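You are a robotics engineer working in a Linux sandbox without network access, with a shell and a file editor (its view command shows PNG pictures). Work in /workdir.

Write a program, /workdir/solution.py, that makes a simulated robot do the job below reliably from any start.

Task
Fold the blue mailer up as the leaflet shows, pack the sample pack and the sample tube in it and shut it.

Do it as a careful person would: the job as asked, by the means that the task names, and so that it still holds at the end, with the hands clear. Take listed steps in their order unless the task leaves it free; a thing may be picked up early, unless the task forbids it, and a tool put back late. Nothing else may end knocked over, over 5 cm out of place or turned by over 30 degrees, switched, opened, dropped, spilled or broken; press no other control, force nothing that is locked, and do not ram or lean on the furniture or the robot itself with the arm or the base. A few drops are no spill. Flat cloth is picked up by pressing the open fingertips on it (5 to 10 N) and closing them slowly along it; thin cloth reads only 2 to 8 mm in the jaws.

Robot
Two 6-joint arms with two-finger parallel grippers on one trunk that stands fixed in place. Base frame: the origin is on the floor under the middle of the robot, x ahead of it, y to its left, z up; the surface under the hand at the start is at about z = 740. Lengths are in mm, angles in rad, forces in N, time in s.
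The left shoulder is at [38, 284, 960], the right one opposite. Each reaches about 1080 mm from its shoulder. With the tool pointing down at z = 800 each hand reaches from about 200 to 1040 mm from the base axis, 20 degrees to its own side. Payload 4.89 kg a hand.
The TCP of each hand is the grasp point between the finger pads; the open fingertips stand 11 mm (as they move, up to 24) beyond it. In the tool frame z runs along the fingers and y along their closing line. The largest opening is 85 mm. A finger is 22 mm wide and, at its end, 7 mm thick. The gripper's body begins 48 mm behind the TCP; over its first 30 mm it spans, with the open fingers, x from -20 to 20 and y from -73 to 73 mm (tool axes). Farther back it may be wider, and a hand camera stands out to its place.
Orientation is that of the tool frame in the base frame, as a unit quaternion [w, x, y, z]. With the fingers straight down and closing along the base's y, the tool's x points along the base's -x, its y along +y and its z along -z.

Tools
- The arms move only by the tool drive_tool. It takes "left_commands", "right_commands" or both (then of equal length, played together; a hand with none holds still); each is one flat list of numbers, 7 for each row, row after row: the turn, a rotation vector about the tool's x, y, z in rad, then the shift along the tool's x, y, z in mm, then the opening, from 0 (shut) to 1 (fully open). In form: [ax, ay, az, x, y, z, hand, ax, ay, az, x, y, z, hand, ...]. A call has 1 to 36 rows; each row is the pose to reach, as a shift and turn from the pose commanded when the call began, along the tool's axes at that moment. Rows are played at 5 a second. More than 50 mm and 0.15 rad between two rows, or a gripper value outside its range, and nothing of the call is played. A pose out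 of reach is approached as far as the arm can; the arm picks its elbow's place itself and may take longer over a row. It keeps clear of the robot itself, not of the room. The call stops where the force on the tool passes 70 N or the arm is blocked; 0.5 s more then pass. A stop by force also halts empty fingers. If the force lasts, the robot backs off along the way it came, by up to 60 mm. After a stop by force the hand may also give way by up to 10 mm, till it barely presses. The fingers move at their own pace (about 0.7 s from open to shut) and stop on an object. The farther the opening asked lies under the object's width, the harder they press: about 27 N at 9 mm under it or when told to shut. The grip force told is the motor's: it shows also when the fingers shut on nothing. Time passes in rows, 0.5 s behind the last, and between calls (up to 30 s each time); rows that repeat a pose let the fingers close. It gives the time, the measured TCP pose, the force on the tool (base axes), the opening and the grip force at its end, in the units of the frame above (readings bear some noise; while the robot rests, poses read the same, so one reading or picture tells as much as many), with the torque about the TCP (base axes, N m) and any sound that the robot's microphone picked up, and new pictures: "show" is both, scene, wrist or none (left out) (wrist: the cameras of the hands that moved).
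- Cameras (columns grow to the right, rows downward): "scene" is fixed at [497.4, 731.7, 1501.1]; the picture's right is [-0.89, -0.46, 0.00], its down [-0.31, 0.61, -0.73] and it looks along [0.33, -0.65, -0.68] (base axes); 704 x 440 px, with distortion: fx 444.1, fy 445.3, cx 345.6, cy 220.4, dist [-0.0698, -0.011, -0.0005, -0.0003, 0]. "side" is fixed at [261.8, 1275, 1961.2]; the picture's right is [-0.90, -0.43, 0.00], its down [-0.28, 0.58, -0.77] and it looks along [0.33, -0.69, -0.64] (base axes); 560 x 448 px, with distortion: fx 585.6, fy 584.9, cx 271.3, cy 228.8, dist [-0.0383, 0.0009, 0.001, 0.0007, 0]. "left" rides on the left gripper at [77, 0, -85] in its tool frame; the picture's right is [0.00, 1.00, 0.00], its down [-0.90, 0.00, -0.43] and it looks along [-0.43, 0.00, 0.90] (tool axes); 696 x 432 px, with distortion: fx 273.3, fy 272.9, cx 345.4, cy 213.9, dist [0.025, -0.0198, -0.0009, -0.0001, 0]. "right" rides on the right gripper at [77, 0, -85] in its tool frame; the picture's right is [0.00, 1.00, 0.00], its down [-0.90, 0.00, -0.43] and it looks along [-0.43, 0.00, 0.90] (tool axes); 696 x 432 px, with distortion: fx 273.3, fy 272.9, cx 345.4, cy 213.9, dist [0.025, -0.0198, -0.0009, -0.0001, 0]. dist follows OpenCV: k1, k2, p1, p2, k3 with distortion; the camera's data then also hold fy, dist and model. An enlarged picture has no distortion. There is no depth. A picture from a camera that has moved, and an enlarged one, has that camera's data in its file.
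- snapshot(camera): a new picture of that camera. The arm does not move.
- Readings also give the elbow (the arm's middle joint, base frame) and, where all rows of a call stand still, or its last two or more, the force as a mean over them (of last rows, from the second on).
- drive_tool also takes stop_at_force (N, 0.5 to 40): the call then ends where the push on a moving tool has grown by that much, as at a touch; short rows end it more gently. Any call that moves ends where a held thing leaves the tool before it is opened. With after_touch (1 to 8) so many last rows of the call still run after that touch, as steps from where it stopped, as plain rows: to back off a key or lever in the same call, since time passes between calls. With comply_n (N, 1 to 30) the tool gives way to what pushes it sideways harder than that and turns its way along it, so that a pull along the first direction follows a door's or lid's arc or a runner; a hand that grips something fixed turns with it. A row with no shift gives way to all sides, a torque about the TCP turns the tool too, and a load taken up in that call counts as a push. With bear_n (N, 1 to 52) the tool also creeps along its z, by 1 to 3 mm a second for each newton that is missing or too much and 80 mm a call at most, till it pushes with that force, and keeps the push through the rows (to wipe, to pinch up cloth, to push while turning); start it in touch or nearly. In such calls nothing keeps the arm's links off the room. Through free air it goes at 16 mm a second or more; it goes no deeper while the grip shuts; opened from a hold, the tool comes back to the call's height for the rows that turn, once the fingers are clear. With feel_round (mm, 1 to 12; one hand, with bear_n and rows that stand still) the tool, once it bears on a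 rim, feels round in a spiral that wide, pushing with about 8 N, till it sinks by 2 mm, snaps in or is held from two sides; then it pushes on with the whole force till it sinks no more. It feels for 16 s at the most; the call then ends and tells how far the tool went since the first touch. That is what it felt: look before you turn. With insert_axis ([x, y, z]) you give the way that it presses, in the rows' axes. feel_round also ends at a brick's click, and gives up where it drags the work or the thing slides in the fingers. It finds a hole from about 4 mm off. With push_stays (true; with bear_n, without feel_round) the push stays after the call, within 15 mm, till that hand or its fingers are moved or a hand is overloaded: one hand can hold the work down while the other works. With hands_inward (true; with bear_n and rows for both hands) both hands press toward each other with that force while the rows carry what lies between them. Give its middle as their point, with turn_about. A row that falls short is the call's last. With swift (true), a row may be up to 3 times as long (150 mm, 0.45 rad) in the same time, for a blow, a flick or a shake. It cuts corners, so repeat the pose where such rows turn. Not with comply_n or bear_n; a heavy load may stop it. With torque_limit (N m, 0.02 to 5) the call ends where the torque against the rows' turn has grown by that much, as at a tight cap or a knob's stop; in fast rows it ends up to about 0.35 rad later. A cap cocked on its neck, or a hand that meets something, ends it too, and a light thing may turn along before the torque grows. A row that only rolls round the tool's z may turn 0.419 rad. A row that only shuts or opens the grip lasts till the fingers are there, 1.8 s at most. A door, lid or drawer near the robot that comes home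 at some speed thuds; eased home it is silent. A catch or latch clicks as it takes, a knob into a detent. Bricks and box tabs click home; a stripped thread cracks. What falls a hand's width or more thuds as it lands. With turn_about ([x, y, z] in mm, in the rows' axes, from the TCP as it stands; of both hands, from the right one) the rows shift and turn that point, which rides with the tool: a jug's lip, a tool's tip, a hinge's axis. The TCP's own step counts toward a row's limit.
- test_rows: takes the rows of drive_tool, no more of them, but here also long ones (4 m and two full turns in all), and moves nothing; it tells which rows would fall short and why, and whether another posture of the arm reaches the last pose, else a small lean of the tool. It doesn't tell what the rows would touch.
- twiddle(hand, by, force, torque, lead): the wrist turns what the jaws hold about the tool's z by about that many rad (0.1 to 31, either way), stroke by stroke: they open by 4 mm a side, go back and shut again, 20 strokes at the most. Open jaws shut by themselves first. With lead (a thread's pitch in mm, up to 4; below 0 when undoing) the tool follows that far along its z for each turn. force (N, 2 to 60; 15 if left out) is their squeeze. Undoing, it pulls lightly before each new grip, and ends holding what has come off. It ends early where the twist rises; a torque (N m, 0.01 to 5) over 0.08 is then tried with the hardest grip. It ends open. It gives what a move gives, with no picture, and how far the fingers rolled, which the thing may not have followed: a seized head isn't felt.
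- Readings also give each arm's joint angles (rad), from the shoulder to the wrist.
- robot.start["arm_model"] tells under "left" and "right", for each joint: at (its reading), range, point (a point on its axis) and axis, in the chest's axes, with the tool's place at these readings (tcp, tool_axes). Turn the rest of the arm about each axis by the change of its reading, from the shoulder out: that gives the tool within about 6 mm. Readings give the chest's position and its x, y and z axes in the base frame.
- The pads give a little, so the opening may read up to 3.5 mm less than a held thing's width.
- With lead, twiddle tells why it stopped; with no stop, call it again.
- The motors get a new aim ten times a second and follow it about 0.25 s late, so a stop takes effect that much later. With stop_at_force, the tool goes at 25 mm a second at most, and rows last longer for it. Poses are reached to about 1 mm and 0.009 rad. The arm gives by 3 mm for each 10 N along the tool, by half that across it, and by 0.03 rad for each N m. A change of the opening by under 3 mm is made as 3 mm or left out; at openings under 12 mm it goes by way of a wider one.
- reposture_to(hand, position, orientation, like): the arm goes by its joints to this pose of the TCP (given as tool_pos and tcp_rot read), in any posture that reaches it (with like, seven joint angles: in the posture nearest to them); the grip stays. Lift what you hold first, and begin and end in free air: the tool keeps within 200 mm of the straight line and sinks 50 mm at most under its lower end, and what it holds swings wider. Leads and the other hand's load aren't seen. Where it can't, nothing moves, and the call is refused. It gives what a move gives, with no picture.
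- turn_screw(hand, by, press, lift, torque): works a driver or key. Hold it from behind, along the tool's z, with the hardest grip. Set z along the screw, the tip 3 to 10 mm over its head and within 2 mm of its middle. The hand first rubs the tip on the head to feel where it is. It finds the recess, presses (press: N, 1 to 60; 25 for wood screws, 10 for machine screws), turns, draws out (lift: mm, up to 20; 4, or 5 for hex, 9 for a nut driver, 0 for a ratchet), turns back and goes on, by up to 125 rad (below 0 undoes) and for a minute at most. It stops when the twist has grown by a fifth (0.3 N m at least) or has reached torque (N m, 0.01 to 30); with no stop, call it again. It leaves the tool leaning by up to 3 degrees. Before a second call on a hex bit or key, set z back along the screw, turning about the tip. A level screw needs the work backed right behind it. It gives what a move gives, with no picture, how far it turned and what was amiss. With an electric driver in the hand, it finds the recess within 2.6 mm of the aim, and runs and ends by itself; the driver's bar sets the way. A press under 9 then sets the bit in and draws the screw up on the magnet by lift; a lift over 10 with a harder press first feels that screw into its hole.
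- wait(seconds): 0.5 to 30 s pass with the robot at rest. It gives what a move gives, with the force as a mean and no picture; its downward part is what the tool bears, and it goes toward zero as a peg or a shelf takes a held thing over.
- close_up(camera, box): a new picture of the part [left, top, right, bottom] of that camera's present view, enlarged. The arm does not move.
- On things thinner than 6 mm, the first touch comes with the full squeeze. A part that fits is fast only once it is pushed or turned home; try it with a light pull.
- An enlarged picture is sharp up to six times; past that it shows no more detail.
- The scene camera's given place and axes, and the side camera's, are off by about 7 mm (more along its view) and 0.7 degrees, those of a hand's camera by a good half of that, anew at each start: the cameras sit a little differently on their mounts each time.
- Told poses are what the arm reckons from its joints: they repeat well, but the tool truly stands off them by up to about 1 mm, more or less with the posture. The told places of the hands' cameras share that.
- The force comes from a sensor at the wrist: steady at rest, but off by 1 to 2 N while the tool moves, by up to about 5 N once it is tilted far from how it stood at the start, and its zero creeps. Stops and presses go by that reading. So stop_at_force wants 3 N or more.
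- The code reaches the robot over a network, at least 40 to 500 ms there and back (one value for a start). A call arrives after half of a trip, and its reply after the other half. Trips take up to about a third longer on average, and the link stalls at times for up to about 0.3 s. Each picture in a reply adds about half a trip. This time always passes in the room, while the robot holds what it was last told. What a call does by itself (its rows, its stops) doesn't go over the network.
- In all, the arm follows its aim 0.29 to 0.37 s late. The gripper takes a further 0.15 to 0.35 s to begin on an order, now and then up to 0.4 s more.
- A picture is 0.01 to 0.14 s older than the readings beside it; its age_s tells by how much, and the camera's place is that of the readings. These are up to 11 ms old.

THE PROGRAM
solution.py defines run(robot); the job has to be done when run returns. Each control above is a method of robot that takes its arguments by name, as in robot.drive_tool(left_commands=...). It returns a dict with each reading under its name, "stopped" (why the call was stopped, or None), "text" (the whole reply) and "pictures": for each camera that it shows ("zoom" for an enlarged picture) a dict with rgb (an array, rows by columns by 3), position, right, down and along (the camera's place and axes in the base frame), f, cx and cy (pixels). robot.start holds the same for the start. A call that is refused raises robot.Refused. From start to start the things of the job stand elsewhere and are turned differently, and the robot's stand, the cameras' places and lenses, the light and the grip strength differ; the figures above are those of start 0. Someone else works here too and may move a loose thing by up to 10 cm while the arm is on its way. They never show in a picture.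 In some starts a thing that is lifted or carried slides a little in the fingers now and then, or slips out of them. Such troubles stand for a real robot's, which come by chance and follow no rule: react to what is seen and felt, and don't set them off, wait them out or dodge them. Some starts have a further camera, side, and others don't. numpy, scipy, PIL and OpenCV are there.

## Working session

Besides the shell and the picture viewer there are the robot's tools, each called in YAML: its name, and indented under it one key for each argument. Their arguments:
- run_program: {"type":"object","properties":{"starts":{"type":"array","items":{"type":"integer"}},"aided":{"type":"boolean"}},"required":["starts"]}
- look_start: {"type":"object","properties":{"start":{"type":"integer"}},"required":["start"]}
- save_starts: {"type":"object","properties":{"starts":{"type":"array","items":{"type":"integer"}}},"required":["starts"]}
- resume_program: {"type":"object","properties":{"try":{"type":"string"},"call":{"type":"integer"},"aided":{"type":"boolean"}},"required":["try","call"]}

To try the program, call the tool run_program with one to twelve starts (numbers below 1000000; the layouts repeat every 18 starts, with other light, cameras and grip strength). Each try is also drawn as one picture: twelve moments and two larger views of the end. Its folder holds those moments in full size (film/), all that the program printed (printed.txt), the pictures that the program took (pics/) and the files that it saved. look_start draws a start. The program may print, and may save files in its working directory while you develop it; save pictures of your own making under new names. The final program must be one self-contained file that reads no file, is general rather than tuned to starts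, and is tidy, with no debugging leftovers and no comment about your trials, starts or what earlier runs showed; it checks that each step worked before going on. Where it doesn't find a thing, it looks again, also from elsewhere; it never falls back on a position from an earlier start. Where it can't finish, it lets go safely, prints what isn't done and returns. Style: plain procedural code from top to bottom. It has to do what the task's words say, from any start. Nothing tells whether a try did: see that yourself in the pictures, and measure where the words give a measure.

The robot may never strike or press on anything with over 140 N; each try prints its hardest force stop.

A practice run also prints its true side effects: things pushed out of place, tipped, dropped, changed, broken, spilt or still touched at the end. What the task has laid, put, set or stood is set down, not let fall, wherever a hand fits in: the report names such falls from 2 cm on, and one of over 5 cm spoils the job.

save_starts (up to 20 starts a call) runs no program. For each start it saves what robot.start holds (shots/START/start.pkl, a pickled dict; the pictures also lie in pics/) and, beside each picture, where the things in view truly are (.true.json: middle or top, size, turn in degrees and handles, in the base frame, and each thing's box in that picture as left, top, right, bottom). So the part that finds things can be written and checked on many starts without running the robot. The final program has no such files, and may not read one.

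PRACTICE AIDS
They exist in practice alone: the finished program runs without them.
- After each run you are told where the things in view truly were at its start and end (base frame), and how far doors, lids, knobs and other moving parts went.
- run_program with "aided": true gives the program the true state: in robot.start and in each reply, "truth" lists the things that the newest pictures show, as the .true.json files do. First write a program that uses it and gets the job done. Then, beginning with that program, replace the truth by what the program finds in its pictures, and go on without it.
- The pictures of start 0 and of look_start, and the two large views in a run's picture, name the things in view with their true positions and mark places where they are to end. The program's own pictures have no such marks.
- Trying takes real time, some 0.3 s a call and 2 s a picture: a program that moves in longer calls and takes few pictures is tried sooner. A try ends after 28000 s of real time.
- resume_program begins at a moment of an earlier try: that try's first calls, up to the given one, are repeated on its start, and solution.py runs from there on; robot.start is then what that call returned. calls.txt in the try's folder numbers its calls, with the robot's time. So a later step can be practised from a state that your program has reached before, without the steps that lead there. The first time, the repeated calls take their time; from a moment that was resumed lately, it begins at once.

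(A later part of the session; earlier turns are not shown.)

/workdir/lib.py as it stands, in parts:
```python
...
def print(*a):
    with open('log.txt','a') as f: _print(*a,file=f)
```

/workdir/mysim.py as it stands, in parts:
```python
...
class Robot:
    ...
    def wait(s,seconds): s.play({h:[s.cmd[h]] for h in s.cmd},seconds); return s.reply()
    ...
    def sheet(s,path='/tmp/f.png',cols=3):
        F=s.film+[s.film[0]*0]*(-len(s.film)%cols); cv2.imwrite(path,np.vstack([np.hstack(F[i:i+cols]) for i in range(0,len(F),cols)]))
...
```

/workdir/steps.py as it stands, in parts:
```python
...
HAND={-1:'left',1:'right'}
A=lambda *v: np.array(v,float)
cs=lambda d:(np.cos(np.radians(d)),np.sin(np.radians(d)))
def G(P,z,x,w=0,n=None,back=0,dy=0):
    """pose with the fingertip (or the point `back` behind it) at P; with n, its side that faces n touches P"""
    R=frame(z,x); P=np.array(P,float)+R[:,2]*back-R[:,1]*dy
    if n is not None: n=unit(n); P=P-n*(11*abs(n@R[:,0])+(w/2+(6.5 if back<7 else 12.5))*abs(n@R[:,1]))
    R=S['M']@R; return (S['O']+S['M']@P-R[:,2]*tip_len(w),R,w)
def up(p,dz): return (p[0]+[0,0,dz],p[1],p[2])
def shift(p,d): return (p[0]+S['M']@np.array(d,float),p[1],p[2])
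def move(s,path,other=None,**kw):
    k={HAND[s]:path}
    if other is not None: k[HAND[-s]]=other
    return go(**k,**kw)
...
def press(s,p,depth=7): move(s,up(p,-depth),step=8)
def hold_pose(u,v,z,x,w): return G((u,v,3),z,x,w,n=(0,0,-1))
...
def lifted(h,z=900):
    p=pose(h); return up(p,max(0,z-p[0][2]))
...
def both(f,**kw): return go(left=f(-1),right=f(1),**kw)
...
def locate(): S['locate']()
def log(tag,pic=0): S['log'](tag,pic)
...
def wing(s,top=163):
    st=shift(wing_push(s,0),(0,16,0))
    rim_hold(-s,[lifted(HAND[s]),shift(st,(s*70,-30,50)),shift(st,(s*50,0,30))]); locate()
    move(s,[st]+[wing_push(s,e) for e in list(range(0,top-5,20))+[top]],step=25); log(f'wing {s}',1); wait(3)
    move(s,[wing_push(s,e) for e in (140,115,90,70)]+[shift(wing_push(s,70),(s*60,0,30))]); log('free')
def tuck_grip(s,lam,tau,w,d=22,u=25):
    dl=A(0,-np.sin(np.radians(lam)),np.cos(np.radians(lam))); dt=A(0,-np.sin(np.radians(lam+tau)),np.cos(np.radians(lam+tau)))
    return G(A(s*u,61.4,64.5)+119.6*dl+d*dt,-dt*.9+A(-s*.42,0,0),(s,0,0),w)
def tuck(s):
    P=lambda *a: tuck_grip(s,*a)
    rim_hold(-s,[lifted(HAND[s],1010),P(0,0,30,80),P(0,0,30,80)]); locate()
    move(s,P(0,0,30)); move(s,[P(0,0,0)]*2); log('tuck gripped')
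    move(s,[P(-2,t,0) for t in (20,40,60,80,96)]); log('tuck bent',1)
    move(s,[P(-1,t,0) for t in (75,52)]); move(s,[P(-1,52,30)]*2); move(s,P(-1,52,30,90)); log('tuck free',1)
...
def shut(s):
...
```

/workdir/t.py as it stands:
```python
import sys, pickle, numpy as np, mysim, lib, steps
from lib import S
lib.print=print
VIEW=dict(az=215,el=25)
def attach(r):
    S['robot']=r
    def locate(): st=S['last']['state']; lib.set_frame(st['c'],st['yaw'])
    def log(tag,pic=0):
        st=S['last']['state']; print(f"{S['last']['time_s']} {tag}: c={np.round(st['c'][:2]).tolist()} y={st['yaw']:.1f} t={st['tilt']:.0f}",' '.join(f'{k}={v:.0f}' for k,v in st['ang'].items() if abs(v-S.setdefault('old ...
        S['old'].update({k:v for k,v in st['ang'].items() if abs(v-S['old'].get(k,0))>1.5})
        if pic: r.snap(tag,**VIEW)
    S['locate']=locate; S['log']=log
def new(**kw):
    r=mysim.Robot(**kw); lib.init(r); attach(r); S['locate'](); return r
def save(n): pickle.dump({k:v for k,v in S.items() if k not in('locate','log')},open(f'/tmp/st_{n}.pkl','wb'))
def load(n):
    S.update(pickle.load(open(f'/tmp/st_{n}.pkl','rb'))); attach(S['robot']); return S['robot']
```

```bash
cd /workdir && cat > a4.py <<'EOF'
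from t import *
from steps import *
ang=dict(fw=89,bw=89,lfe=90,rfe=90,lbe=90,rbe=90,low=90,row=90,lwt=90,rwt=90,liw=90,riw=90)
r=new(c=(661,0),yaw=-90,edge=581,angles=ang); VIEW.update(az=200,el=15,half=220,at=np.array([0,0,130]))
log('start',1); save('box')
try:
    wing(-1); wing(1); save('wings')
    tuck(1); save('tucked'); shut(1)
finally: r.sheet(cols=4)
EOF
time python a4.py
```

```text
0.6 start: c=[661.0, 0.0] y=-90.0 t=0 fw=89 bw=89 lfe=90 lbe=90 low=90 lwt=90 liw=90 rfe=90 rbe=90 row=90 rwt=90 riw=90 | 
9.3 wing -1: c=[581.0, 11.0] y=-49.8 t=12 fw=87 bw=92 lid=4 llw=14 | Lbback-lid:3 Lbback-llw:3 Lbcoup-lid:0.7 Lbcoup-llw:17 Lbfoll-llw:7 Rapad-rwt:18 Rbcoup-rlw:6 Rbpad-rwt:12 base-1o-ltab0:1.2 base-1o-ltab1:1.2 bw-liw:2 bw-lwt:3 bw-riw:1.0 bw-rwt:3 lbe-liw:0.2 lbe-low:6 lfe-low:7 llw-lwt:88 rbe-riw:1.2 rbe-row:6 rfe-riw:0.6 rfe-row:3 rlw-rwt:0.8
14.8 free: c=[95.0, 75.0] y=-7.3 t=80 fw=89 bw=90 | Lbcoup-lid:0.3 Rapad-row:5 Rapad-rwt:11 bw-lwt:0.2 bw-rwt:0.2 rbe-riw:0.6
35.3 wing 1: c=[-7084.0, -60.0] y=-168.9 t=137  |  WARN{'right trunk': 78.32, 'right q3': 2.8, 'right reach': -65.35}
40.8 free: c=[-9018.0, -144.0] y=-5.3 t=26  |  WARN{'right reach': -65.35}
119.1 tuck gripped: c=[-36576.0, -446.0] y=172.8 t=91  |  WARN{'left trunk': 113.28, 'right reach': -12209.12, 'arm-arm43': 22.5, 'arm-arm32': -47.27, 'arm-arm33': -41.11, 'left reach': -390.56, 'arm-arm35': -70.76, 'arm-arm25': -39.83, 'arm-arm27': -42.05, 'arm-arm28': -39.43, 'arm-arm37': -48.51, 'arm-arm36': -55.78, 'arm-arm57': -14.56, 'right q1': 2.97}
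122.4 tuck bent: c=[-37681.0, -483.0] y=-36.7 t=81  |  WARN{'left reach': -358.11, 'right reach': -12521.95, 'right q1': 3.12}
125.9 tuck free: c=[-38950.0, -490.0] y=167.5 t=109  |  WARN{'left reach': -358.11, 'right reach': -12499.41, 'right q1': 3.13}
128.4 above: c=[-39783.0, -582.0] y=-150.7 t=129  |  WARN{'left reach': -358.11, 'right reach': -12405.83, 'right q1': 3.11}
129.3 (2, 55, 48, 0): c=[-40128.0, -507.0] y=-29.4 t=76  |  WARN{'left reach': -358.11, 'right reach': -12301.93, 'right q1': 3.11}
130.2 (5, 70, 48, 0): c=[-40484.0, -536.0] y=114.6 t=147  |  WARN{'left reach': -358.11, 'right reach': -12311.5, 'right q1': 3.11}
131.1 (10, 85, 48, 0): c=[-40741.0, -618.0] y=-90.4 t=89  |  WARN{'left reach': -358.11, 'right reach': -12320.89, 'right q1': 3.11}
132.2 (20, 95, 48, 0): c=[-41132.0, -553.0] y=-54.2 t=55  |  WARN{'left reach': -358.11, 'right reach': -12334.39, 'right q1': 3.11}
133.5 (35, 102, 46, 5): c=[-41632.0, -539.0] y=10.2 t=58  |  WARN{'left reach': -358.11, 'right reach': -12369.36, 'right q1': 3.11}
134.6 (48, 107, 43, 14): c=[-42071.0, -598.0] y=32.9 t=86  |  WARN{'left reach': -358.11, 'right reach': -12413.77, 'right q1': 3.11}
135.5 (57, 109, 42, 22): c=[-42295.0, -587.0] y=-157.4 t=152  |  WARN{'left reach': -358.11, 'right reach': -12449.36, 'right q1': 3.12}
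136.4 (63, 109, 42, 28): c=[-42617.0, -544.0] y=-15.4 t=77  |  WARN{'left reach': -358.11, 'right reach': -12474.95, 'right q1': 3.12}
137.1 (68, 107, 43, 31): c=[-42894.0, -586.0] y=122.5 t=159  |  WARN{'left reach': -358.11, 'right reach': -12488.23, 'right q1': 3.12}
139.6 shut: c=[-43723.0, -572.0] y=175.2 t=107  |  WARN{'left reach': -358.11, 'right reach': -12501.27, 'right q1': 3.12}
143.7 let go: c=[-45145.0, -624.0] y=104.9 t=86  |  WARN{'left reach': -358.11, 'right reach': -12514.21, 'right q1': 3.12}
real	0m21.220s
user	0m21.143s
sys	0m0.140s
```

```bash
cd /workdir && sed -i 's/WING=\[(92,126),(102,127),\(.*\),(92,237)\]/WING=[(92,127.3),(102,128.3),\1,(92,237)]/' mysim.py && grep -n "^WING" mysim.py && cat >> steps.py <<'EOF'
def wing_push(s,e):
    c,sn=cs(e); d=A(s*c,-sn,0); n=A(-s*sn,-c,0); ca,sa=cs(np.interp(e,(0,70,165),(-8,0,42))); z=A(-s*ca,sa,-np.interp(e,(70,165),(.75,.9)))
    return G(A(s*92,61.4,114)+36*d-1.5*n,z,(0,0,-1),0,n=n)
def base_hold(s,other=None):
    H=hold_pose(s*10,-22,(-s*.1,0,-1),(0,-1,0),24); move(s,[lifted(HAND[s]),up(H,130),up(H,12)],other); press(s,H)
def wing(s,top=160):
    st=shift(wing_push(s,0),(0,16,0))
    base_hold(-s,[lifted(HAND[s]),shift(st,(s*80,-30,50)),shift(st,(s*50,0,30))]); locate()
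    move(s,[st]+[wing_push(s,e) for e in (0,15,30)],step=25); log(f'wing {s} 30')
    move(s,[wing_push(s,e) for e in list(range(45,top-5,15))+[top]],step=25); log(f'wing {s}',1); wait(3)
    move(s,[wing_push(s,e) for e in (140,115,90,70)]+[shift(wing_push(s,70),(s*60,0,30))]); log('free')
def tuck(s):
    P=lambda *a: tuck_grip(s,*a)
    base_hold(-s,[lifted(HAND[s],1020),P(0,0,30,80),P(0,0,30,80)]); locate()
    move(s,P(0,0,30)); move(s,[P(0,0,0)]*2); log('tuck gripped',1)
    move(s,[P(-2,t,0) for t in (20,40,60,80,96)]); log('tuck bent',1)
    move(s,[P(-1,t,0) for t in (75,52)]); move(s,[P(-1,52,30)]*2); move(s,P(-1,52,30,90)); log('tuck free',1)
EOF
cat > a4.py <<'EOF'
from t import *
from steps import *
ang=dict(fw=89,bw=89,lfe=90,rfe=90,lbe=90,rbe=90,low=90,row=90,lwt=90,rwt=90,liw=90,riw=90)
r=new(c=(661,0),yaw=-90,edge=581,angles=ang); VIEW.update(az=200,el=15,half=220,at=np.array([0,0,130]))
log('start',1); save('box')
try:
    wing(-1); wing(1); save('wings')
    tuck(1); save('tucked')
finally: r.sheet(cols=3)
EOF
time python a4.py
```

```text
9:WING=[(92,127.3),(102,128.3),(112,133),(127,149),(146,180),(146,217),(93,237),(92,237)]
0.6 start: c=[661.0, 0.0] y=-90.0 t=0 fw=89 bw=89 lfe=90 lbe=90 low=90 lwt=90 liw=90 rfe=90 rbe=90 row=90 rwt=90 riw=90 | 
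7.7 wing -1 30: c=[661.0, 0.0] y=-89.8 t=0 bw=92 lid=7 llw=14 | Lbback-llw:4 Rbpad-base:25 bw-liw:1.0 bw-lwt:3 bw-riw:1.0 bw-rwt:3
10.0 wing -1: c=[661.0, -0.0] y=-90.0 t=0 bw=84 lid=0 llw=143 | Lapad-llw:8 Lbback-llw:4 Lbpad-llw:5 Rbpad-base:20 bw-liw:0.9 bw-lwt:2 bw-riw:0.9 bw-rwt:2 lbe-lwt:1.4 rbe-rwt:1.4
15.5 free: c=[661.0, -0.0] y=-90.0 t=0 llw=81 | Lapad-llw:3 Lbpad-llw:1.1 Rbpad-base:20 lbe-lwt:2 rbe-rwt:2
  STOP force leftTraceback (most recent call last):
  File "/workdir/a4.py", line 7, in <module>
    wing(-1); wing(1); save('wings')
              ~~~~^^^
  File "/workdir/steps.py", line 217, in wing
    base_hold(-s,[lifted(HAND[s]),shift(st,(s*80,-30,50)),shift(st,(s*50,0,30))]); locate()
    ~~~~~~~~~^^^^^^^^^^^^^^^^^^^^^^^^^^^^^^^^^^^^^^^^^^^^^^^^^^^^^^^^^^^^^^^^^^^^
  File "/workdir/steps.py", line 214, in base_hold
    H=hold_pose(s*10,-22,(-s*.1,0,-1),(0,-1,0),24); move(s,[lifted(HAND[s]),up(H,130),up(H,12)],other); press(s,H)
                                                    ~~~~^^^^^^^^^^^^^^^^^^^^^^^^^^^^^^^^^^^^^^^^^^^^^^
  File "/workdir/steps.py", line 17, in move
    return go(**k,**kw)
  File "/workdir/lib.py", line 51, in go
    if 'stop_at_force' not in kw: raise RuntimeError(r['stopped'])
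                                  ^^^^^^^^^^^^^^^^^^^^^^^^^^^^^^^^
RuntimeError: force left

real	0m7.182s
user	0m7.051s
sys	0m0.151s
```

```bash
cd /workdir && cat >> steps.py <<'EOF'
READY=lambda s,w=0: G((s*240,-50,170),(-s*.15,0,-1),(0,-1,0),w)
def clear():
    both(lambda s:[lifted(HAND[s],880),READY(s)])
def base_hold(s,other=None):
    H=hold_pose(s*10,-22,(-s*.1,0,-1),(0,-1,0),24); move(s,[up(shift(H,(s*60,-10,0)),140),up(H,120),up(H,12)],other); press(s,H)
def wing(s,w=15.5):
    Z=A(-s*.8,0,-.6); X=(0,0,-1)
    def push(e): c,sn=cs(e); n=A(-s*sn,-c,0); return G(A(s*92,61.4,118)+37*A(s*c,-sn,0)-1.5*n,Z,X,0,n=n)
    def straddle(u,w,gap=1.5): return G((s*(u+6.6),62.9+gap-w/2,118),Z,X,w)
    st=shift(push(0),(0,16,0))
    base_hold(-s,[shift(st,(s*90,-50,50)),shift(st,(s*60,0,30))]); locate()
    move(s,[st]+[push(e) for e in (0,15,30,45,60,72)],step=20); log(f'wing {s} 72')
    move(s,[straddle(102,42,7)]*2); move(s,[straddle(88,42,7),straddle(70,38,5),straddle(54,32,3)],step=15); log('straddled',1)
    move(s,[straddle(54,24,1),straddle(54,w,0),straddle(54,w,0)]); log('pinched',1); wait(2)
    move(s,[straddle(54,26,2),straddle(58,36,4),straddle(80,44,6),straddle(110,44,6),straddle(170,44,6)],step=25); log('free')
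    clear()
def tuck(s):
    P=lambda *a: tuck_grip(s,*a)
    base_hold(-s,[up(READY(s,30),140),P(0,0,30,110),P(0,0,30,80)]); locate()
    move(s,P(0,0,30)); move(s,[P(0,0,0)]*2); log('tuck gripped',1)
    move(s,[P(-2,t,0) for t in (20,40,60,80,96)]); log('tuck bent',1)
    move(s,[P(-1,t,0) for t in (75,52)]); move(s,[P(-1,52,30)]*2); move(s,P(-1,52,30,90)); log('tuck free',1)
EOF
cat > a4.py <<'EOF'
from t import *
from steps import *
ang=dict(fw=89,bw=89,lfe=90,rfe=90,lbe=90,rbe=90,low=90,row=90,lwt=90,rwt=90,liw=90,riw=90)
r=new(c=(661,0),yaw=-90,edge=581,angles=ang); VIEW.update(az=200,el=15,half=220,at=np.array([0,0,130]))
clear(); log('start'); save('box')
try:
    wing(-1); wing(1); save('wings')
    tuck(1); save('tucked')
finally: r.sheet(cols=3)
EOF
time python a4.py
```

```text
2.3 start: c=[661.0, 0.0] y=-90.0 t=0 fw=89 bw=89 lfe=90 lbe=90 low=90 lwt=90 liw=90 rfe=90 rbe=90 row=90 rwt=90 riw=90 | 
10.0 wing -1 72: c=[660.0, 0.0] y=-89.6 t=0 bw=92 lid=6 llw=63 | Lbback-llw:4 Lbpad-llw:5 Rbpad-base:24 bw-liw:1.0 bw-lwt:3 bw-riw:1.0 bw-rwt:3
12.4 straddled: c=[660.0, 0.0] y=-89.6 t=0 bw=88 lid=1 llw=142 | Lapad-lid:2 Lbpad-llw:6 Rbpad-base:20 bw-liw:0.7 bw-lwt:2 bw-riw:0.7 bw-rwt:2
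13.5 pinched: c=[660.0, 0.0] y=-89.6 t=0 llw=161 | Lapad-lid:6 Lbpad-llw:4 Rbpad-base:20
17.6 free: c=[660.0, 0.0] y=-89.6 t=0 llw=90 | Lapad-lid:3 Lbpad-llw:3 Rbpad-base:20
29.0 wing 1 72: c=[660.0, 0.0] y=-89.8 t=0 bw=92 lid=8 llw=84 rlw=61 | Lapad-base:24 Raback-rlw:4 Rapad-rlw:5 bw-liw:1.0 bw-lwt:3 bw-riw:1.0 bw-rwt:3
31.4 straddled: c=[660.0, 0.0] y=-89.9 t=0 bw=87 lid=2 rlw=142 | Lapad-base:21 Rapad-rlw:6 Rbpad-lid:2 bw-liw:0.7 bw-lwt:3 bw-riw:0.7 bw-rwt:3
32.5 pinched: c=[660.0, 0.0] y=-89.9 t=0 rlw=160 | Lapad-base:20 Rapad-rlw:4 Rbpad-lid:5
36.6 free: c=[660.0, 0.0] y=-89.9 t=0 rlw=90 | Lapad-base:20 Rapad-rlw:3 Rbpad-lid:3
47.7 tuck gripped: c=[660.0, 0.0] y=-89.9 t=0 bw=89 rlw=84 | Lapad-base:24 Rapad-tf:9 Rbpad-tf:9
51.0 tuck bent: c=[660.0, 0.0] y=-89.9 t=0 bw=85 lid=4 tf=94 | Lapad-base:26 Lbody-tf:11 Rapad-tf:12 Rbpad-tf:13 WARN{'arm-arm58': 22.45, 'arm-arm77': 17.34}
54.5 tuck free: c=[660.0, 0.0] y=-89.9 t=0 bw=88 lid=2 tf=46 | Lapad-base:20 Lbody-tf:9 Rapad-tf:10 Rbpad-tf:11 WARN{'arm-arm58': 11.97}
real	0m15.474s
user	0m15.342s
sys	0m0.148s
```

View /tmp/f.png

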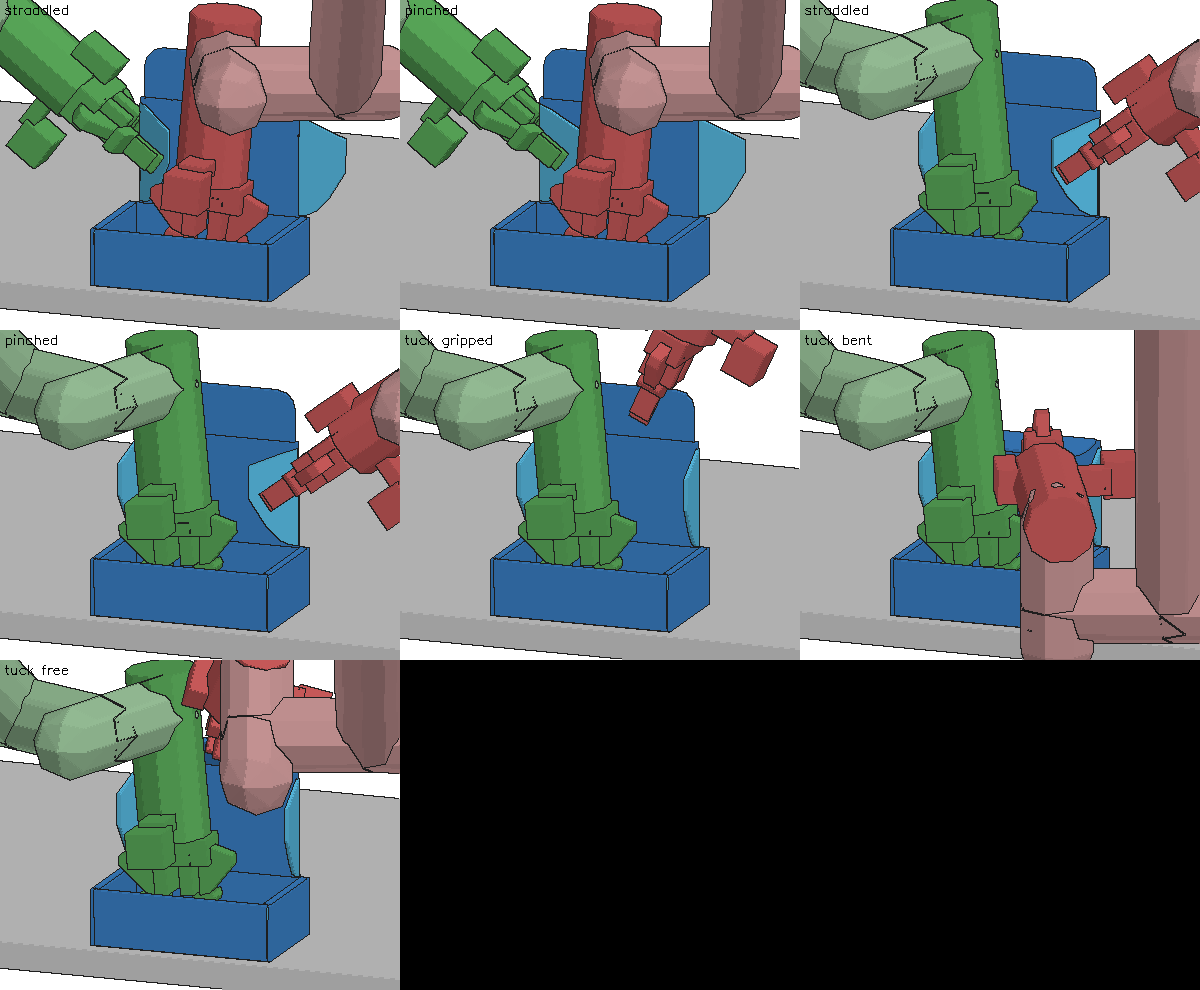

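```bash
cd /workdir && cat >> steps.py <<'EOF'
def rim(s,v=-8): return G((s*103.5,v,66.2)+A(s*4.5,0,-2.0),(-s*.42,0,-.907),(s,0,0),40)
def rim_hold(s,other=None):
    H=rim(s); move(s,[up(shift(H,(s*60,0,0)),80),up(H,8)],other); press(s,H,7)
def tuck(s):
    P=lambda *a: tuck_grip(s,*a)
    rim_hold(-s,[up(READY(s,30),140),P(0,0,30,110),P(0,0,30,80)]); locate(); log('rim')
    move(s,P(0,0,30)); move(s,[P(0,0,0)]*2); log('tuck gripped',1)
    move(s,[P(-2,t,0) for t in (20,40,60,80,96)]); log('tuck bent',1)
    move(s,[P(-1,t,0) for t in (75,52)]); move(s,[P(-1,52,30)]*2); move(s,P(-1,52,30,90)); log('tuck free',1)
EOF
cat > a5.py <<'EOF'
from t import *
from steps import *
r=load('wings'); VIEW.update(az=265,el=8,half=170,at=np.array([0,0,110]))
try:
    tuck(1); save('tucked'); shut(1)
finally: r.sheet(cols=3)
EOF
time python a5.py
```

```text
46.7 rim: c=[660.0, 0.0] y=-89.9 t=0 rlw=85 | Lapad-lwt:9 Lbpad-lwt:12 lbe-low:0.2 lfe-low:0.2
48.5 tuck gripped: c=[660.0, 0.0] y=-89.9 t=0  | Lapad-lwt:7 Lbpad-lwt:10 Rapad-tf:10 Rbpad-tf:10 lbe-low:2 lfe-low:0.9
51.8 tuck bent: c=[660.0, 0.0] y=-89.9 t=0 lid=5 tf=93 | Lapad-lwt:7 Lbpad-lwt:10 Rapad-tf:12 Rbpad-tf:16 lbe-low:1.4 lfe-low:3
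55.3 tuck free: c=[660.0, -0.0] y=-89.9 t=0 lid=2 tf=45 | Lapad-lwt:7 Lbpad-lwt:9 Rapad-tf:10 Rbpad-tf:13 lbe-liw:0.2 lbe-low:2 lfe-low:3
57.8 above: c=[660.0, -0.0] y=-89.9 t=0  | Lapad-lwt:7 Lbpad-lwt:9 lbe-low:3 lfe-low:3
58.7 (2, 55, 48, 0): c=[660.0, -0.0] y=-89.9 t=0 tf=58 | Lapad-lwt:7 Lbpad-lwt:9 Rapad-tf:2 lbe-low:3 lfe-low:3
59.6 (5, 70, 48, 0): c=[660.0, -0.0] y=-89.9 t=0 bw=89 lid=5 tf=70 | Lapad-lwt:7 Lbpad-lwt:9 Rapad-tf:3 lbe-liw:0.2 lbe-low:3 lfe-low:3
60.5 (10, 85, 48, 0): c=[660.0, -0.0] y=-89.9 t=0 bw=91 tf=85 | Lapad-lwt:7 Lbpad-lwt:9 Rapad-tf:4 lbe-low:3 lfe-low:3
61.6 (20, 95, 48, 0): c=[660.0, -0.0] y=-89.9 t=0 lid=16 tf=94 | Lapad-lwt:7 Lbpad-lwt:9 Rapad-tf:5 bw-lwt:1.3 bw-rwt:1.3 lbe-low:3 lfe-low:3
62.9 (35, 102, 46, 5): c=[659.0, -1.0] y=-90.2 t=0 lid=24 tf=102 lwt=69 liw=105 rwt=96 riw=84 | Lapad-lwt:7 Lbpad-lwt:11 Rapad-tf:6 Rbpad-lid:18 base-ltab0:79 base-ltab1:79 base-1o-ltab0:3 base-1o-ltab1:3 base10-riw:9 base11-riw:9 base12-riw:5 bw-liw:1.0 bw-lwt:2 bw-riw:1.4 bw-rwt:3 lbe-liw:16 lbe-low:3 lfe-liw:13 lfe-low:3 liw-llw:17 rbe-row:1.1 rfe-row:1.0 riw-rlw:87
64.0 (48, 107, 43, 14): c=[656.0, -3.0] y=-91.6 t=0 tf=61 liw=104 rlw=82 rwt=98 riw=82 | Lapad-lwt:7 Lbpad-lwt:15 Racoup-tf:1.3 Rapad-tf:5 Rbpad-lid:50 base-ltab0:75 base-ltab1:75 base10-riw:43 base11-riw:43 base12-riw:43 base1o-riw:2 base1o-rtab0:4 base1o-rtab1:4 bw-liw:1.1 bw-riw:13 bw-rwt:28 lbe-liw:13 lbe-low:0.5 lfe-liw:10 lfe-low:0.9 rbe-riw:0.7 rfe-riw:0.5 riw-rlw:215
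64.9 (57, 109, 42, 22): c=[652.0, -5.0] y=-94.0 t=0 tf=76 lwt=71 | Lbpad-lwt:15 Racoup-tf:0.8 Ralink-tf:2 Rbpad-lid:44 base-ltab0:69 base-ltab1:69 base10-riw:34 base11-riw:34 base12-riw:34 base1o-riw:2 base1o-rtab0:4 base1o-rtab1:4 bw-riw:8 bw-rwt:17 lbe-liw:15 lbe-low:0.5 lfe-liw:11 lfe-low:0.9 rbe-riw:0.8 rfe-riw:0.3 riw-rlw:187 rlw-rwt:1.1
65.8 (63, 109, 42, 28): c=[650.0, -6.0] y=-94.8 t=2 tf=82 liw=101 | Lbpad-lwt:16 Ralink-tf:2 Rbpad-lid:55 base-ltab0:63 base-ltab1:63 base10-riw:66 base11-riw:66 base12-riw:66 base1o-riw:3 base1o-rtab0:6 base1o-rtab1:6 bw-lwt:0.2 bw-riw:8 bw-rwt:16 lbe-liw:15 lbe-low:0.5 lfe-liw:11 lfe-low:0.9 rbe-riw:2 rfe-riw:2 riw-rlw:296 rlw-rwt:4
  STOP force rightTraceback (most recent call last):
  File "/workdir/a5.py", line 5, in <module>
    tuck(1); save('tucked'); shut(1)
                             ~~~~^^^
  File "/workdir/steps.py", line 205, in shut
    for a in ((2,55,48,0),(5,70,48,0),(10,85,48,0),(20,95,48,0),(35,102,46,5),(48,107,43,14),(57,109,42,22),(63,109,42,28),(68,107,43,31)): move(s,P(*a),step=10); log(f'{a}',a[0] in (20,48,63,68))
                                                                                                                                            ~~~~^^^^^^^^^^^^^^^^^
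  File "/workdir/steps.py", line 17, in move
    return go(**k,**kw)
  File "/workdir/lib.py", line 51, in go
    if 'stop_at_force' not in kw: raise RuntimeError(r['stopped'])
                                  ^^^^^^^^^^^^^^^^^^^^^^^^^^^^^^^^
RuntimeError: force right

real	0m9.111s
user	0m9.073s
sys	0m0.104s
```

View /tmp/f.png

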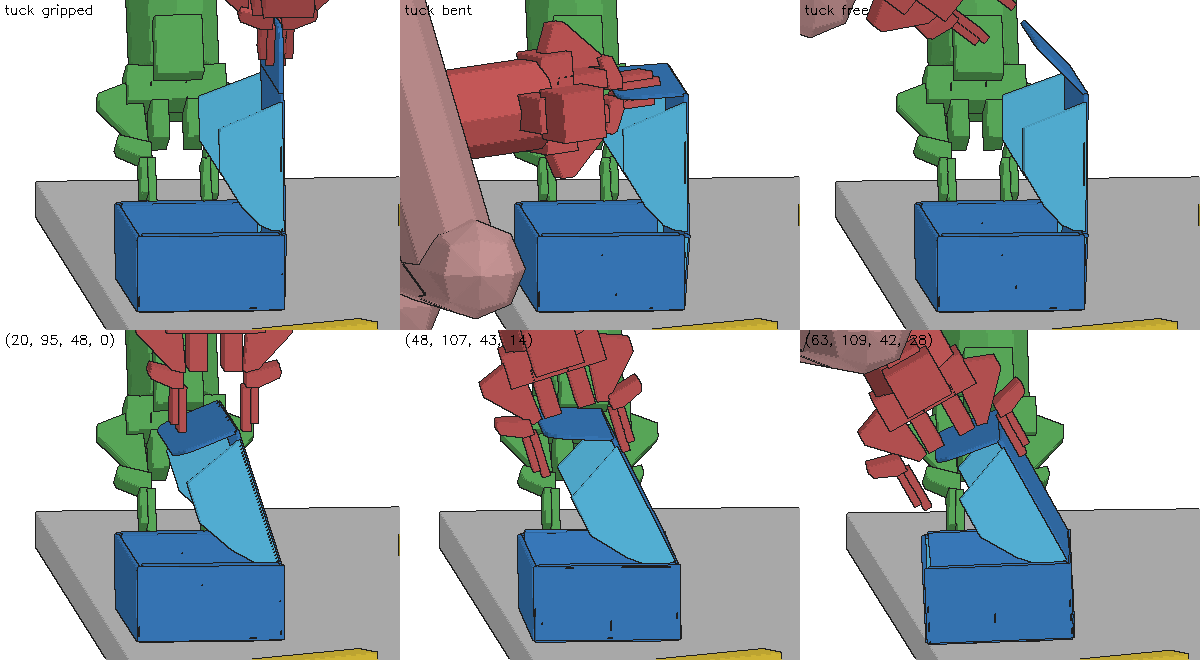

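```bash
cd /workdir && sed -i 's/def wing(s,w=15.5):/def wing(s,w=9.5):/' steps.py && sed -i "s/log('pinched',1); wait(2)\$/log('pinched',1); wait(3)/" steps.py && cat > a4.py <<'EOF'
from t import *
from steps import *
ang=dict(fw=89,bw=89,lfe=90,rfe=90,lbe=90,rbe=90,low=90,row=90,lwt=90,rwt=90,liw=90,riw=90)
r=new(c=(661,0),yaw=-90,edge=581,angles=ang); VIEW.update(az=200,el=15,half=220,at=np.array([0,0,130]))
clear(); log('start'); save('box')
wing(-1); wing(1); save('wings')
EOF
python a4.py | cut -c1-200; python a5.py | cut -c1-330
```

```text
2.3 start: c=[661.0, 0.0] y=-90.0 t=0 fw=89 bw=89 lfe=90 lbe=90 low=90 lwt=90 liw=90 rfe=90 rbe=90 row=90 rwt=90 riw=90 | 
10.0 wing -1 72: c=[660.0, 0.0] y=-89.6 t=0 bw=92 lid=6 llw=63 | Lbback-llw:4 Lbpad-llw:5 Rbpad-base:24 bw-liw:1.0 bw-lwt:3 bw-riw:1.0 bw-rwt:3
12.4 straddled: c=[660.0, 0.0] y=-89.6 t=0 bw=88 lid=1 llw=142 | Lapad-lid:2 Lbpad-llw:6 Rbpad-base:20 bw-liw:0.7 bw-lwt:2 bw-riw:0.7 bw-rwt:2
13.5 pinched: c=[660.0, 0.0] y=-89.6 t=0 llw=169 | Lapad-lid:6 Lbpad-llw:4 Rbpad-base:20
18.6 free: c=[660.0, 0.0] y=-89.6 t=0 llw=96 | Lapad-lid:3 Lbpad-llw:3 Rbpad-base:20
30.0 wing 1 72: c=[660.0, 0.0] y=-89.8 t=0 bw=92 lid=8 llw=91 rlw=61 | Lapad-base:24 Raback-rlw:4 Rapad-rlw:5 bw-liw:1.0 bw-lwt:3 bw-riw:1.0 bw-rwt:3
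32.4 straddled: c=[660.0, 0.0] y=-89.9 t=0 bw=87 lid=2 rlw=142 | Lapad-base:21 Rapad-rlw:6 Rbpad-lid:2 bw-liw:0.7 bw-lwt:3 bw-riw:0.7 bw-rwt:3
33.5 pinched: c=[660.0, 0.0] y=-89.9 t=0 rlw=169 | Lapad-base:20 Rapad-rlw:4 Rbpad-lid:6
38.6 free: c=[660.0, 0.0] y=-89.9 t=0 rlw=96 | Lapad-base:20 Rapad-rlw:3 Rbpad-lid:3
48.7 rim: c=[660.0, 0.0] y=-89.9 t=0 rlw=91 | Lapad-lwt:9 Lbpad-lwt:12 lbe-low:0.2 lfe-low:0.2
50.5 tuck gripped: c=[660.0, 0.0] y=-89.9 t=0  | Lapad-lwt:7 Lbpad-lwt:10 Rapad-tf:10 Rbpad-tf:10 lbe-low:2 lfe-low:0.9
53.8 tuck bent: c=[660.0, 0.0] y=-89.9 t=0 lid=5 tf=93 | Lapad-lwt:7 Lbpad-lwt:10 Rapad-tf:12 Rbpad-tf:15 lbe-low:2 lfe-low:3
57.3 tuck free: c=[660.0, -0.0] y=-89.9 t=0 lid=2 tf=45 | Lapad-lwt:7 Lbpad-lwt:9 Rapad-tf:10 Rbpad-tf:11 lbe-low:2 lfe-low:3
59.8 above: c=[660.0, -0.0] y=-89.9 t=0  | Lapad-lwt:7 Lbpad-lwt:9 lbe-low:3 lfe-low:3
60.7 (2, 55, 48, 0): c=[660.0, -0.0] y=-89.9 t=0 tf=58 | Lapad-lwt:7 Lbpad-lwt:9 Rapad-tf:2 lbe-low:3 lfe-low:3
61.6 (5, 70, 48, 0): c=[660.0, -0.0] y=-89.9 t=0 bw=89 lid=5 tf=70 | Lapad-lwt:7 Lbpad-lwt:9 Rapad-tf:3 lbe-low:3 lfe-low:3
62.5 (10, 85, 48, 0): c=[660.0, -0.0] y=-89.9 t=0 bw=91 tf=85 | Lapad-lwt:7 Lbpad-lwt:9 Rapad-tf:4 lbe-low:3 lfe-low:3
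63.6 (20, 95, 48, 0): c=[660.0, -0.0] y=-89.9 t=0 lid=16 tf=94 | Lapad-lwt:7 Lbpad-lwt:9 Rapad-tf:5 bw-lwt:1.3 bw-rwt:1.3 lbe-low:3 lfe-low:3
64.9 (35, 102, 46, 5): c=[660.0, -0.0] y=-89.9 t=0 lid=31 tf=101 | Lapad-lwt:7 Lbpad-lwt:9 Rapad-tf:5 bw-lwt:1.1 bw-rwt:1.1 lbe-low:3 lfe-low:3
66.0 (48, 107, 43, 14): c=[660.0, -0.0] y=-89.9 t=0 lid=44 tf=105 | Lapad-lwt:7 Lbpad-lwt:9 Rapad-tf:5 Rbpad-lid:5 bw-lwt:0.5 bw-rwt:0.5 lbe-low:3 lfe-low:3
66.9 (57, 109, 42, 22): c=[660.0, -0.0] y=-89.8 t=0 lid=56 | Lapad-lwt:7 Lbpad-lwt:9 Rapad-tf:5 Rbpad-lid:7 lbe-low:4 lfe-low:3
67.8 (63, 109, 42, 28): c=[660.0, -0.0] y=-89.8 t=0 bw=90 lid=62 | Lapad-lwt:7 Lbpad-lwt:9 Rapad-tf:5 Rbpad-lid:6 lbe-low:3 lfe-low:3
68.5 (68, 107, 43, 31): c=[660.0, -0.0] y=-89.8 t=0 lid=68 tf=101 rlw=90 | Lapad-lwt:7 Lbpad-lwt:9 Rapad-tf:5 Rbpad-lid:6 fw-tf:1.4 lbe-liw:0.2 lbe-low:3 lfe-low:4
71.0 shut: c=[660.0, -0.0] y=-89.8 t=0 fw=84 bw=92 lid=90 tf=89 | Lapad-lwt:7 Lbpad-lwt:9 Rbpad-lid:7 base-tf:5 bw-lwt:1.3 bw-rwt:1.3 fw-tf:4 lbe-low:5 lfe-liw:0.7 lfe-low:5 lfe-lwt:4 rfe-rwt:3
75.1 let go: c=[668.0, -37.0] y=-88.2 t=0 lid=85 tf=93 llw=95 lwt=69 liw=105 | Lapad-lwt:7 Lbpad-lwt:9 Rbpad-lid:2 base-ltab0:79 base-ltab1:79 base-tf:0.9 bw-lwt:0.4 bw-rwt:0.4 fw-tf:2 lbe-liw:16 lbe-low:4 lfe-liw:13 lfe-low:2 rfe-rwt:0.6
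```

View /tmp/f.png

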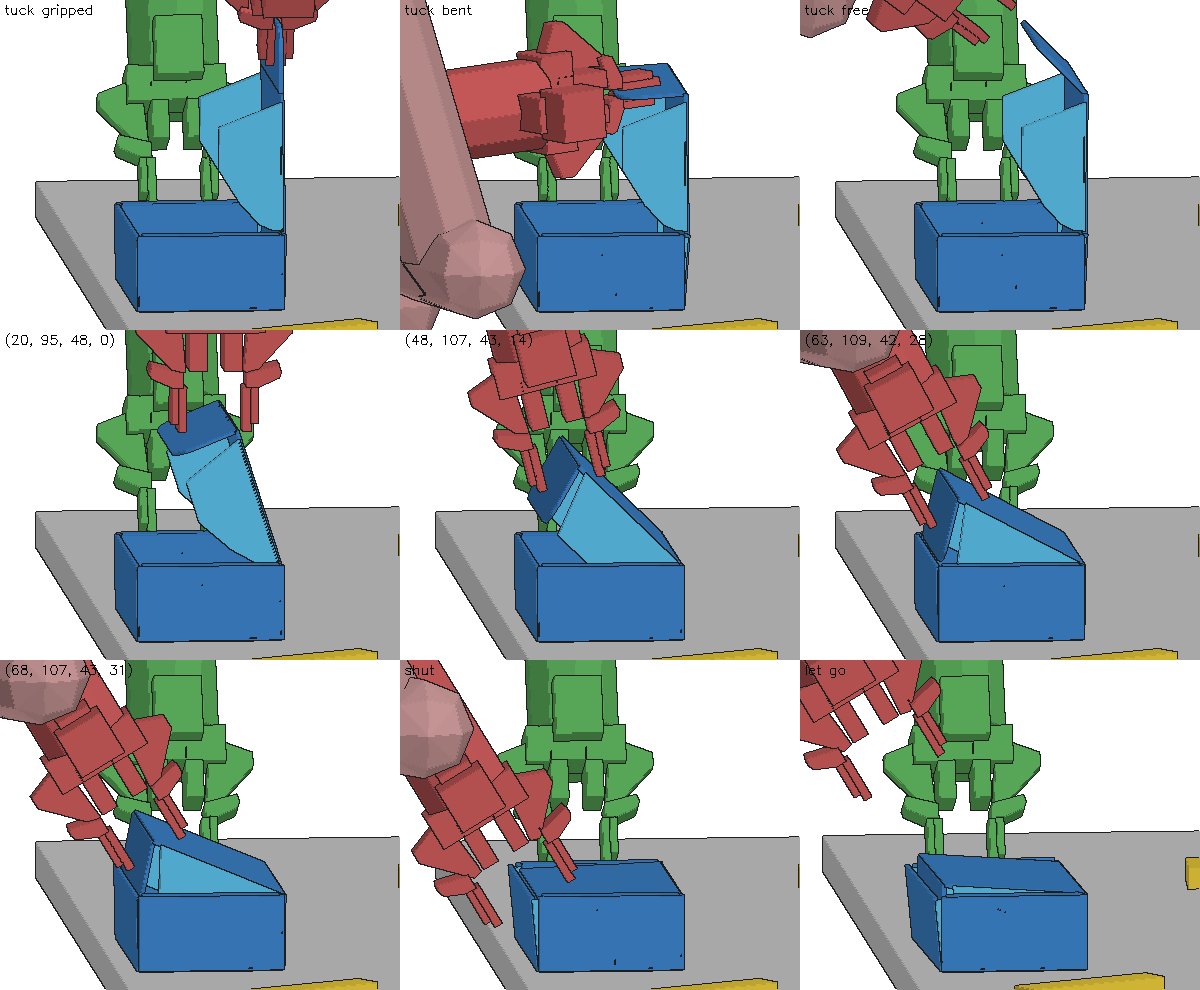

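```bash
cd /workdir && python -c "
import vis
vis.sheet(['shots/16/pics/000_left.png','shots/16/pics/000_right.png','shots/5/pics/000_left.png','shots/5/pics/000_right.png'],'/tmp/w.png',2)
"; python - <<'EOF'
import json,glob,pickle
for s in range(18):
    T={}
    for f in glob.glob(f'/workdir/shots/{s}/pics/*.true.json'):
        for t in json.load(open(f))['things']: T[t['name']]=t
    d=pickle.load(open(f'/workdir/shots/{s}/start.pkl','rb'))
    g=lambda n:(T[n]['centre'][:2],T[n]['yaw']) if n in T else None
    print(s,g('blue mailer'),g('sample pack'),g('sample tube'),T['blue mailer']['foot_top_z'],T['sample pack']['size'] if 'sample pack' in T else '',d['left_tool_pos'],d['right_tool_pos'],[n for n in T if not n.startswith(('blue','sample'))])
EOF
```

```text
0 ([823.0, 76.0], 140.0) ([708.0, 411.0], 123.0) ([944.0, -314.0], 65.0) [740.0, 743.0] [85.0, 52.0, 19.0] [519.1, 211.4, 1009.6] [672.9, -283.3, 1070.3] []
1 ([729.0, 58.0], -114.0) ([698.0, 376.0], 166.0) ([756.0, -350.0], -64.0) [740.0, 743.0] [85.0, 52.0, 19.0] [598.0, 337.4, 1016.9] [630.2, -246.7, 992.6] []
2 ([760.0, 2.0], -63.0) ([717.0, 403.0], 158.0) ([766.0, -338.0], -49.0) [740.0, 743.0] [85.0, 52.0, 19.0] [639.1, 253.2, 1062.5] [584.4, -271.4, 1072.5] []
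3 ([759.0, 23.0], -63.0) ([705.0, 383.0], -156.0) ([782.0, -297.0], 141.0) [740.0, 743.0] [85.0, 52.0, 19.0] [703.0, 304.5, 1025.8] [624.1, -218.2, 975.2] []
4 ([820.0, 30.0], 32.0) ([808.0, 428.0], -172.0) ([747.0, -313.0], -56.0) [740.0, 743.0] [85.0, 52.0, 19.0] [663.9, 309.8, 1034.8] [706.3, -340.3, 1019.1] []
5 ([718.0, -52.0], -96.0) ([843.0, 305.0], -1.0) ([859.0, -289.0], 163.0) [740.0, 743.0] [85.0, 52.0, 19.0] [391.2, 604.4, 1004.7] [384.4, -626.6, 1070.1] []
6 ([702.0, 147.0], -75.0) ([741.0, 554.0], 171.0) ([762.0, -258.0], 56.0) [740.0, 743.0] [85.0, 52.0, 19.0] [553.3, 373.7, 1026.6] [539.9, -150.5, 1064.5] []
7 ([750.0, -47.0], -61.0) ([866.0, 358.0], -140.0) ([890.0, -383.0], 91.0) [740.0, 743.0] [85.0, 52.0, 19.0] [528.5, 188.2, 1075.2] [409.1, -626.8, 991.9] []
8 ([746.0, -67.0], -55.0) ([794.0, 280.0], 130.0) ([814.0, -353.0], -37.0) [740.0, 743.0] [85.0, 52.0, 19.0] [529.5, 183.1, 1040.3] [713.9, -303.2, 989.5] []
9 ([726.0, 102.0], -64.0) ([744.0, 337.0], 90.0) ([740.0, -263.0], 1.0) [740.0, 743.0] [85.0, 52.0, 19.0] [545.1, 306.9, 1065.5] [616.6, -246.7, 1053.0] []
10 ([721.0, 0.0], -73.0) ([896.0, 341.0], -80.0) ([814.0, -311.0], 15.0) [740.0, 743.0] [85.0, 52.0, 19.0] [617.3, 224.6, 975.5] [541.1, -260.4, 1041.0] []
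11 ([717.0, -78.0], -83.0) ([826.0, 311.0], 167.0) ([782.0, -349.0], -178.0) [740.0, 743.0] [85.0, 52.0, 19.0] [530.3, 180.9, 1058.0] [514.3, -224.0, 1060.8] []
12 ([758.0, -5.0], -115.0) ([780.0, 306.0], 178.0) ([969.0, -342.0], 23.0) [740.0, 743.0] [85.0, 52.0, 19.0] [682.6, 350.9, 1071.2] [395.6, -618.3, 1073.0] []
13 ([762.0, 68.0], -54.0) ([739.0, 453.0], 16.0) ([777.0, -278.0], -114.0) [740.0, 743.0] [85.0, 52.0, 19.0] [595.7, 298.6, 1069.2] [546.3, -123.7, 1075.7] []
14 ([769.0, 3.0], -131.0) ([897.0, 361.0], 41.0) ([747.0, -311.0], 110.0) [740.0, 743.0] [85.0, 52.0, 19.0] [716.4, 329.0, 1003.3] [627.3, -210.7, 1076.3] []
15 ([710.0, 154.0], -101.0) ([914.0, 525.0], 30.0) ([782.0, -155.0], 119.0) [740.0, 743.0] [85.0, 52.0, 19.0] [636.0, 425.0, 1056.8] [550.0, -107.6, 1012.9] []
16 ([704.0, 94.0], -87.0) ([906.0, 374.0], 177.0) ([719.0, -324.0], -150.0) [740.0, 743.0] [85.0, 52.0, 19.0] [673.0, 373.7, 996.6] [611.4, -181.0, 1013.4] []
17 ([713.0, -33.0], -95.0) ([739.0, 266.0], -25.0) ([945.0, -298.0], -164.0) [740.0, 743.0] [85.0, 52.0, 19.0] [618.2, 284.2, 1041.6] [703.3, -323.7, 1039.1] []
```

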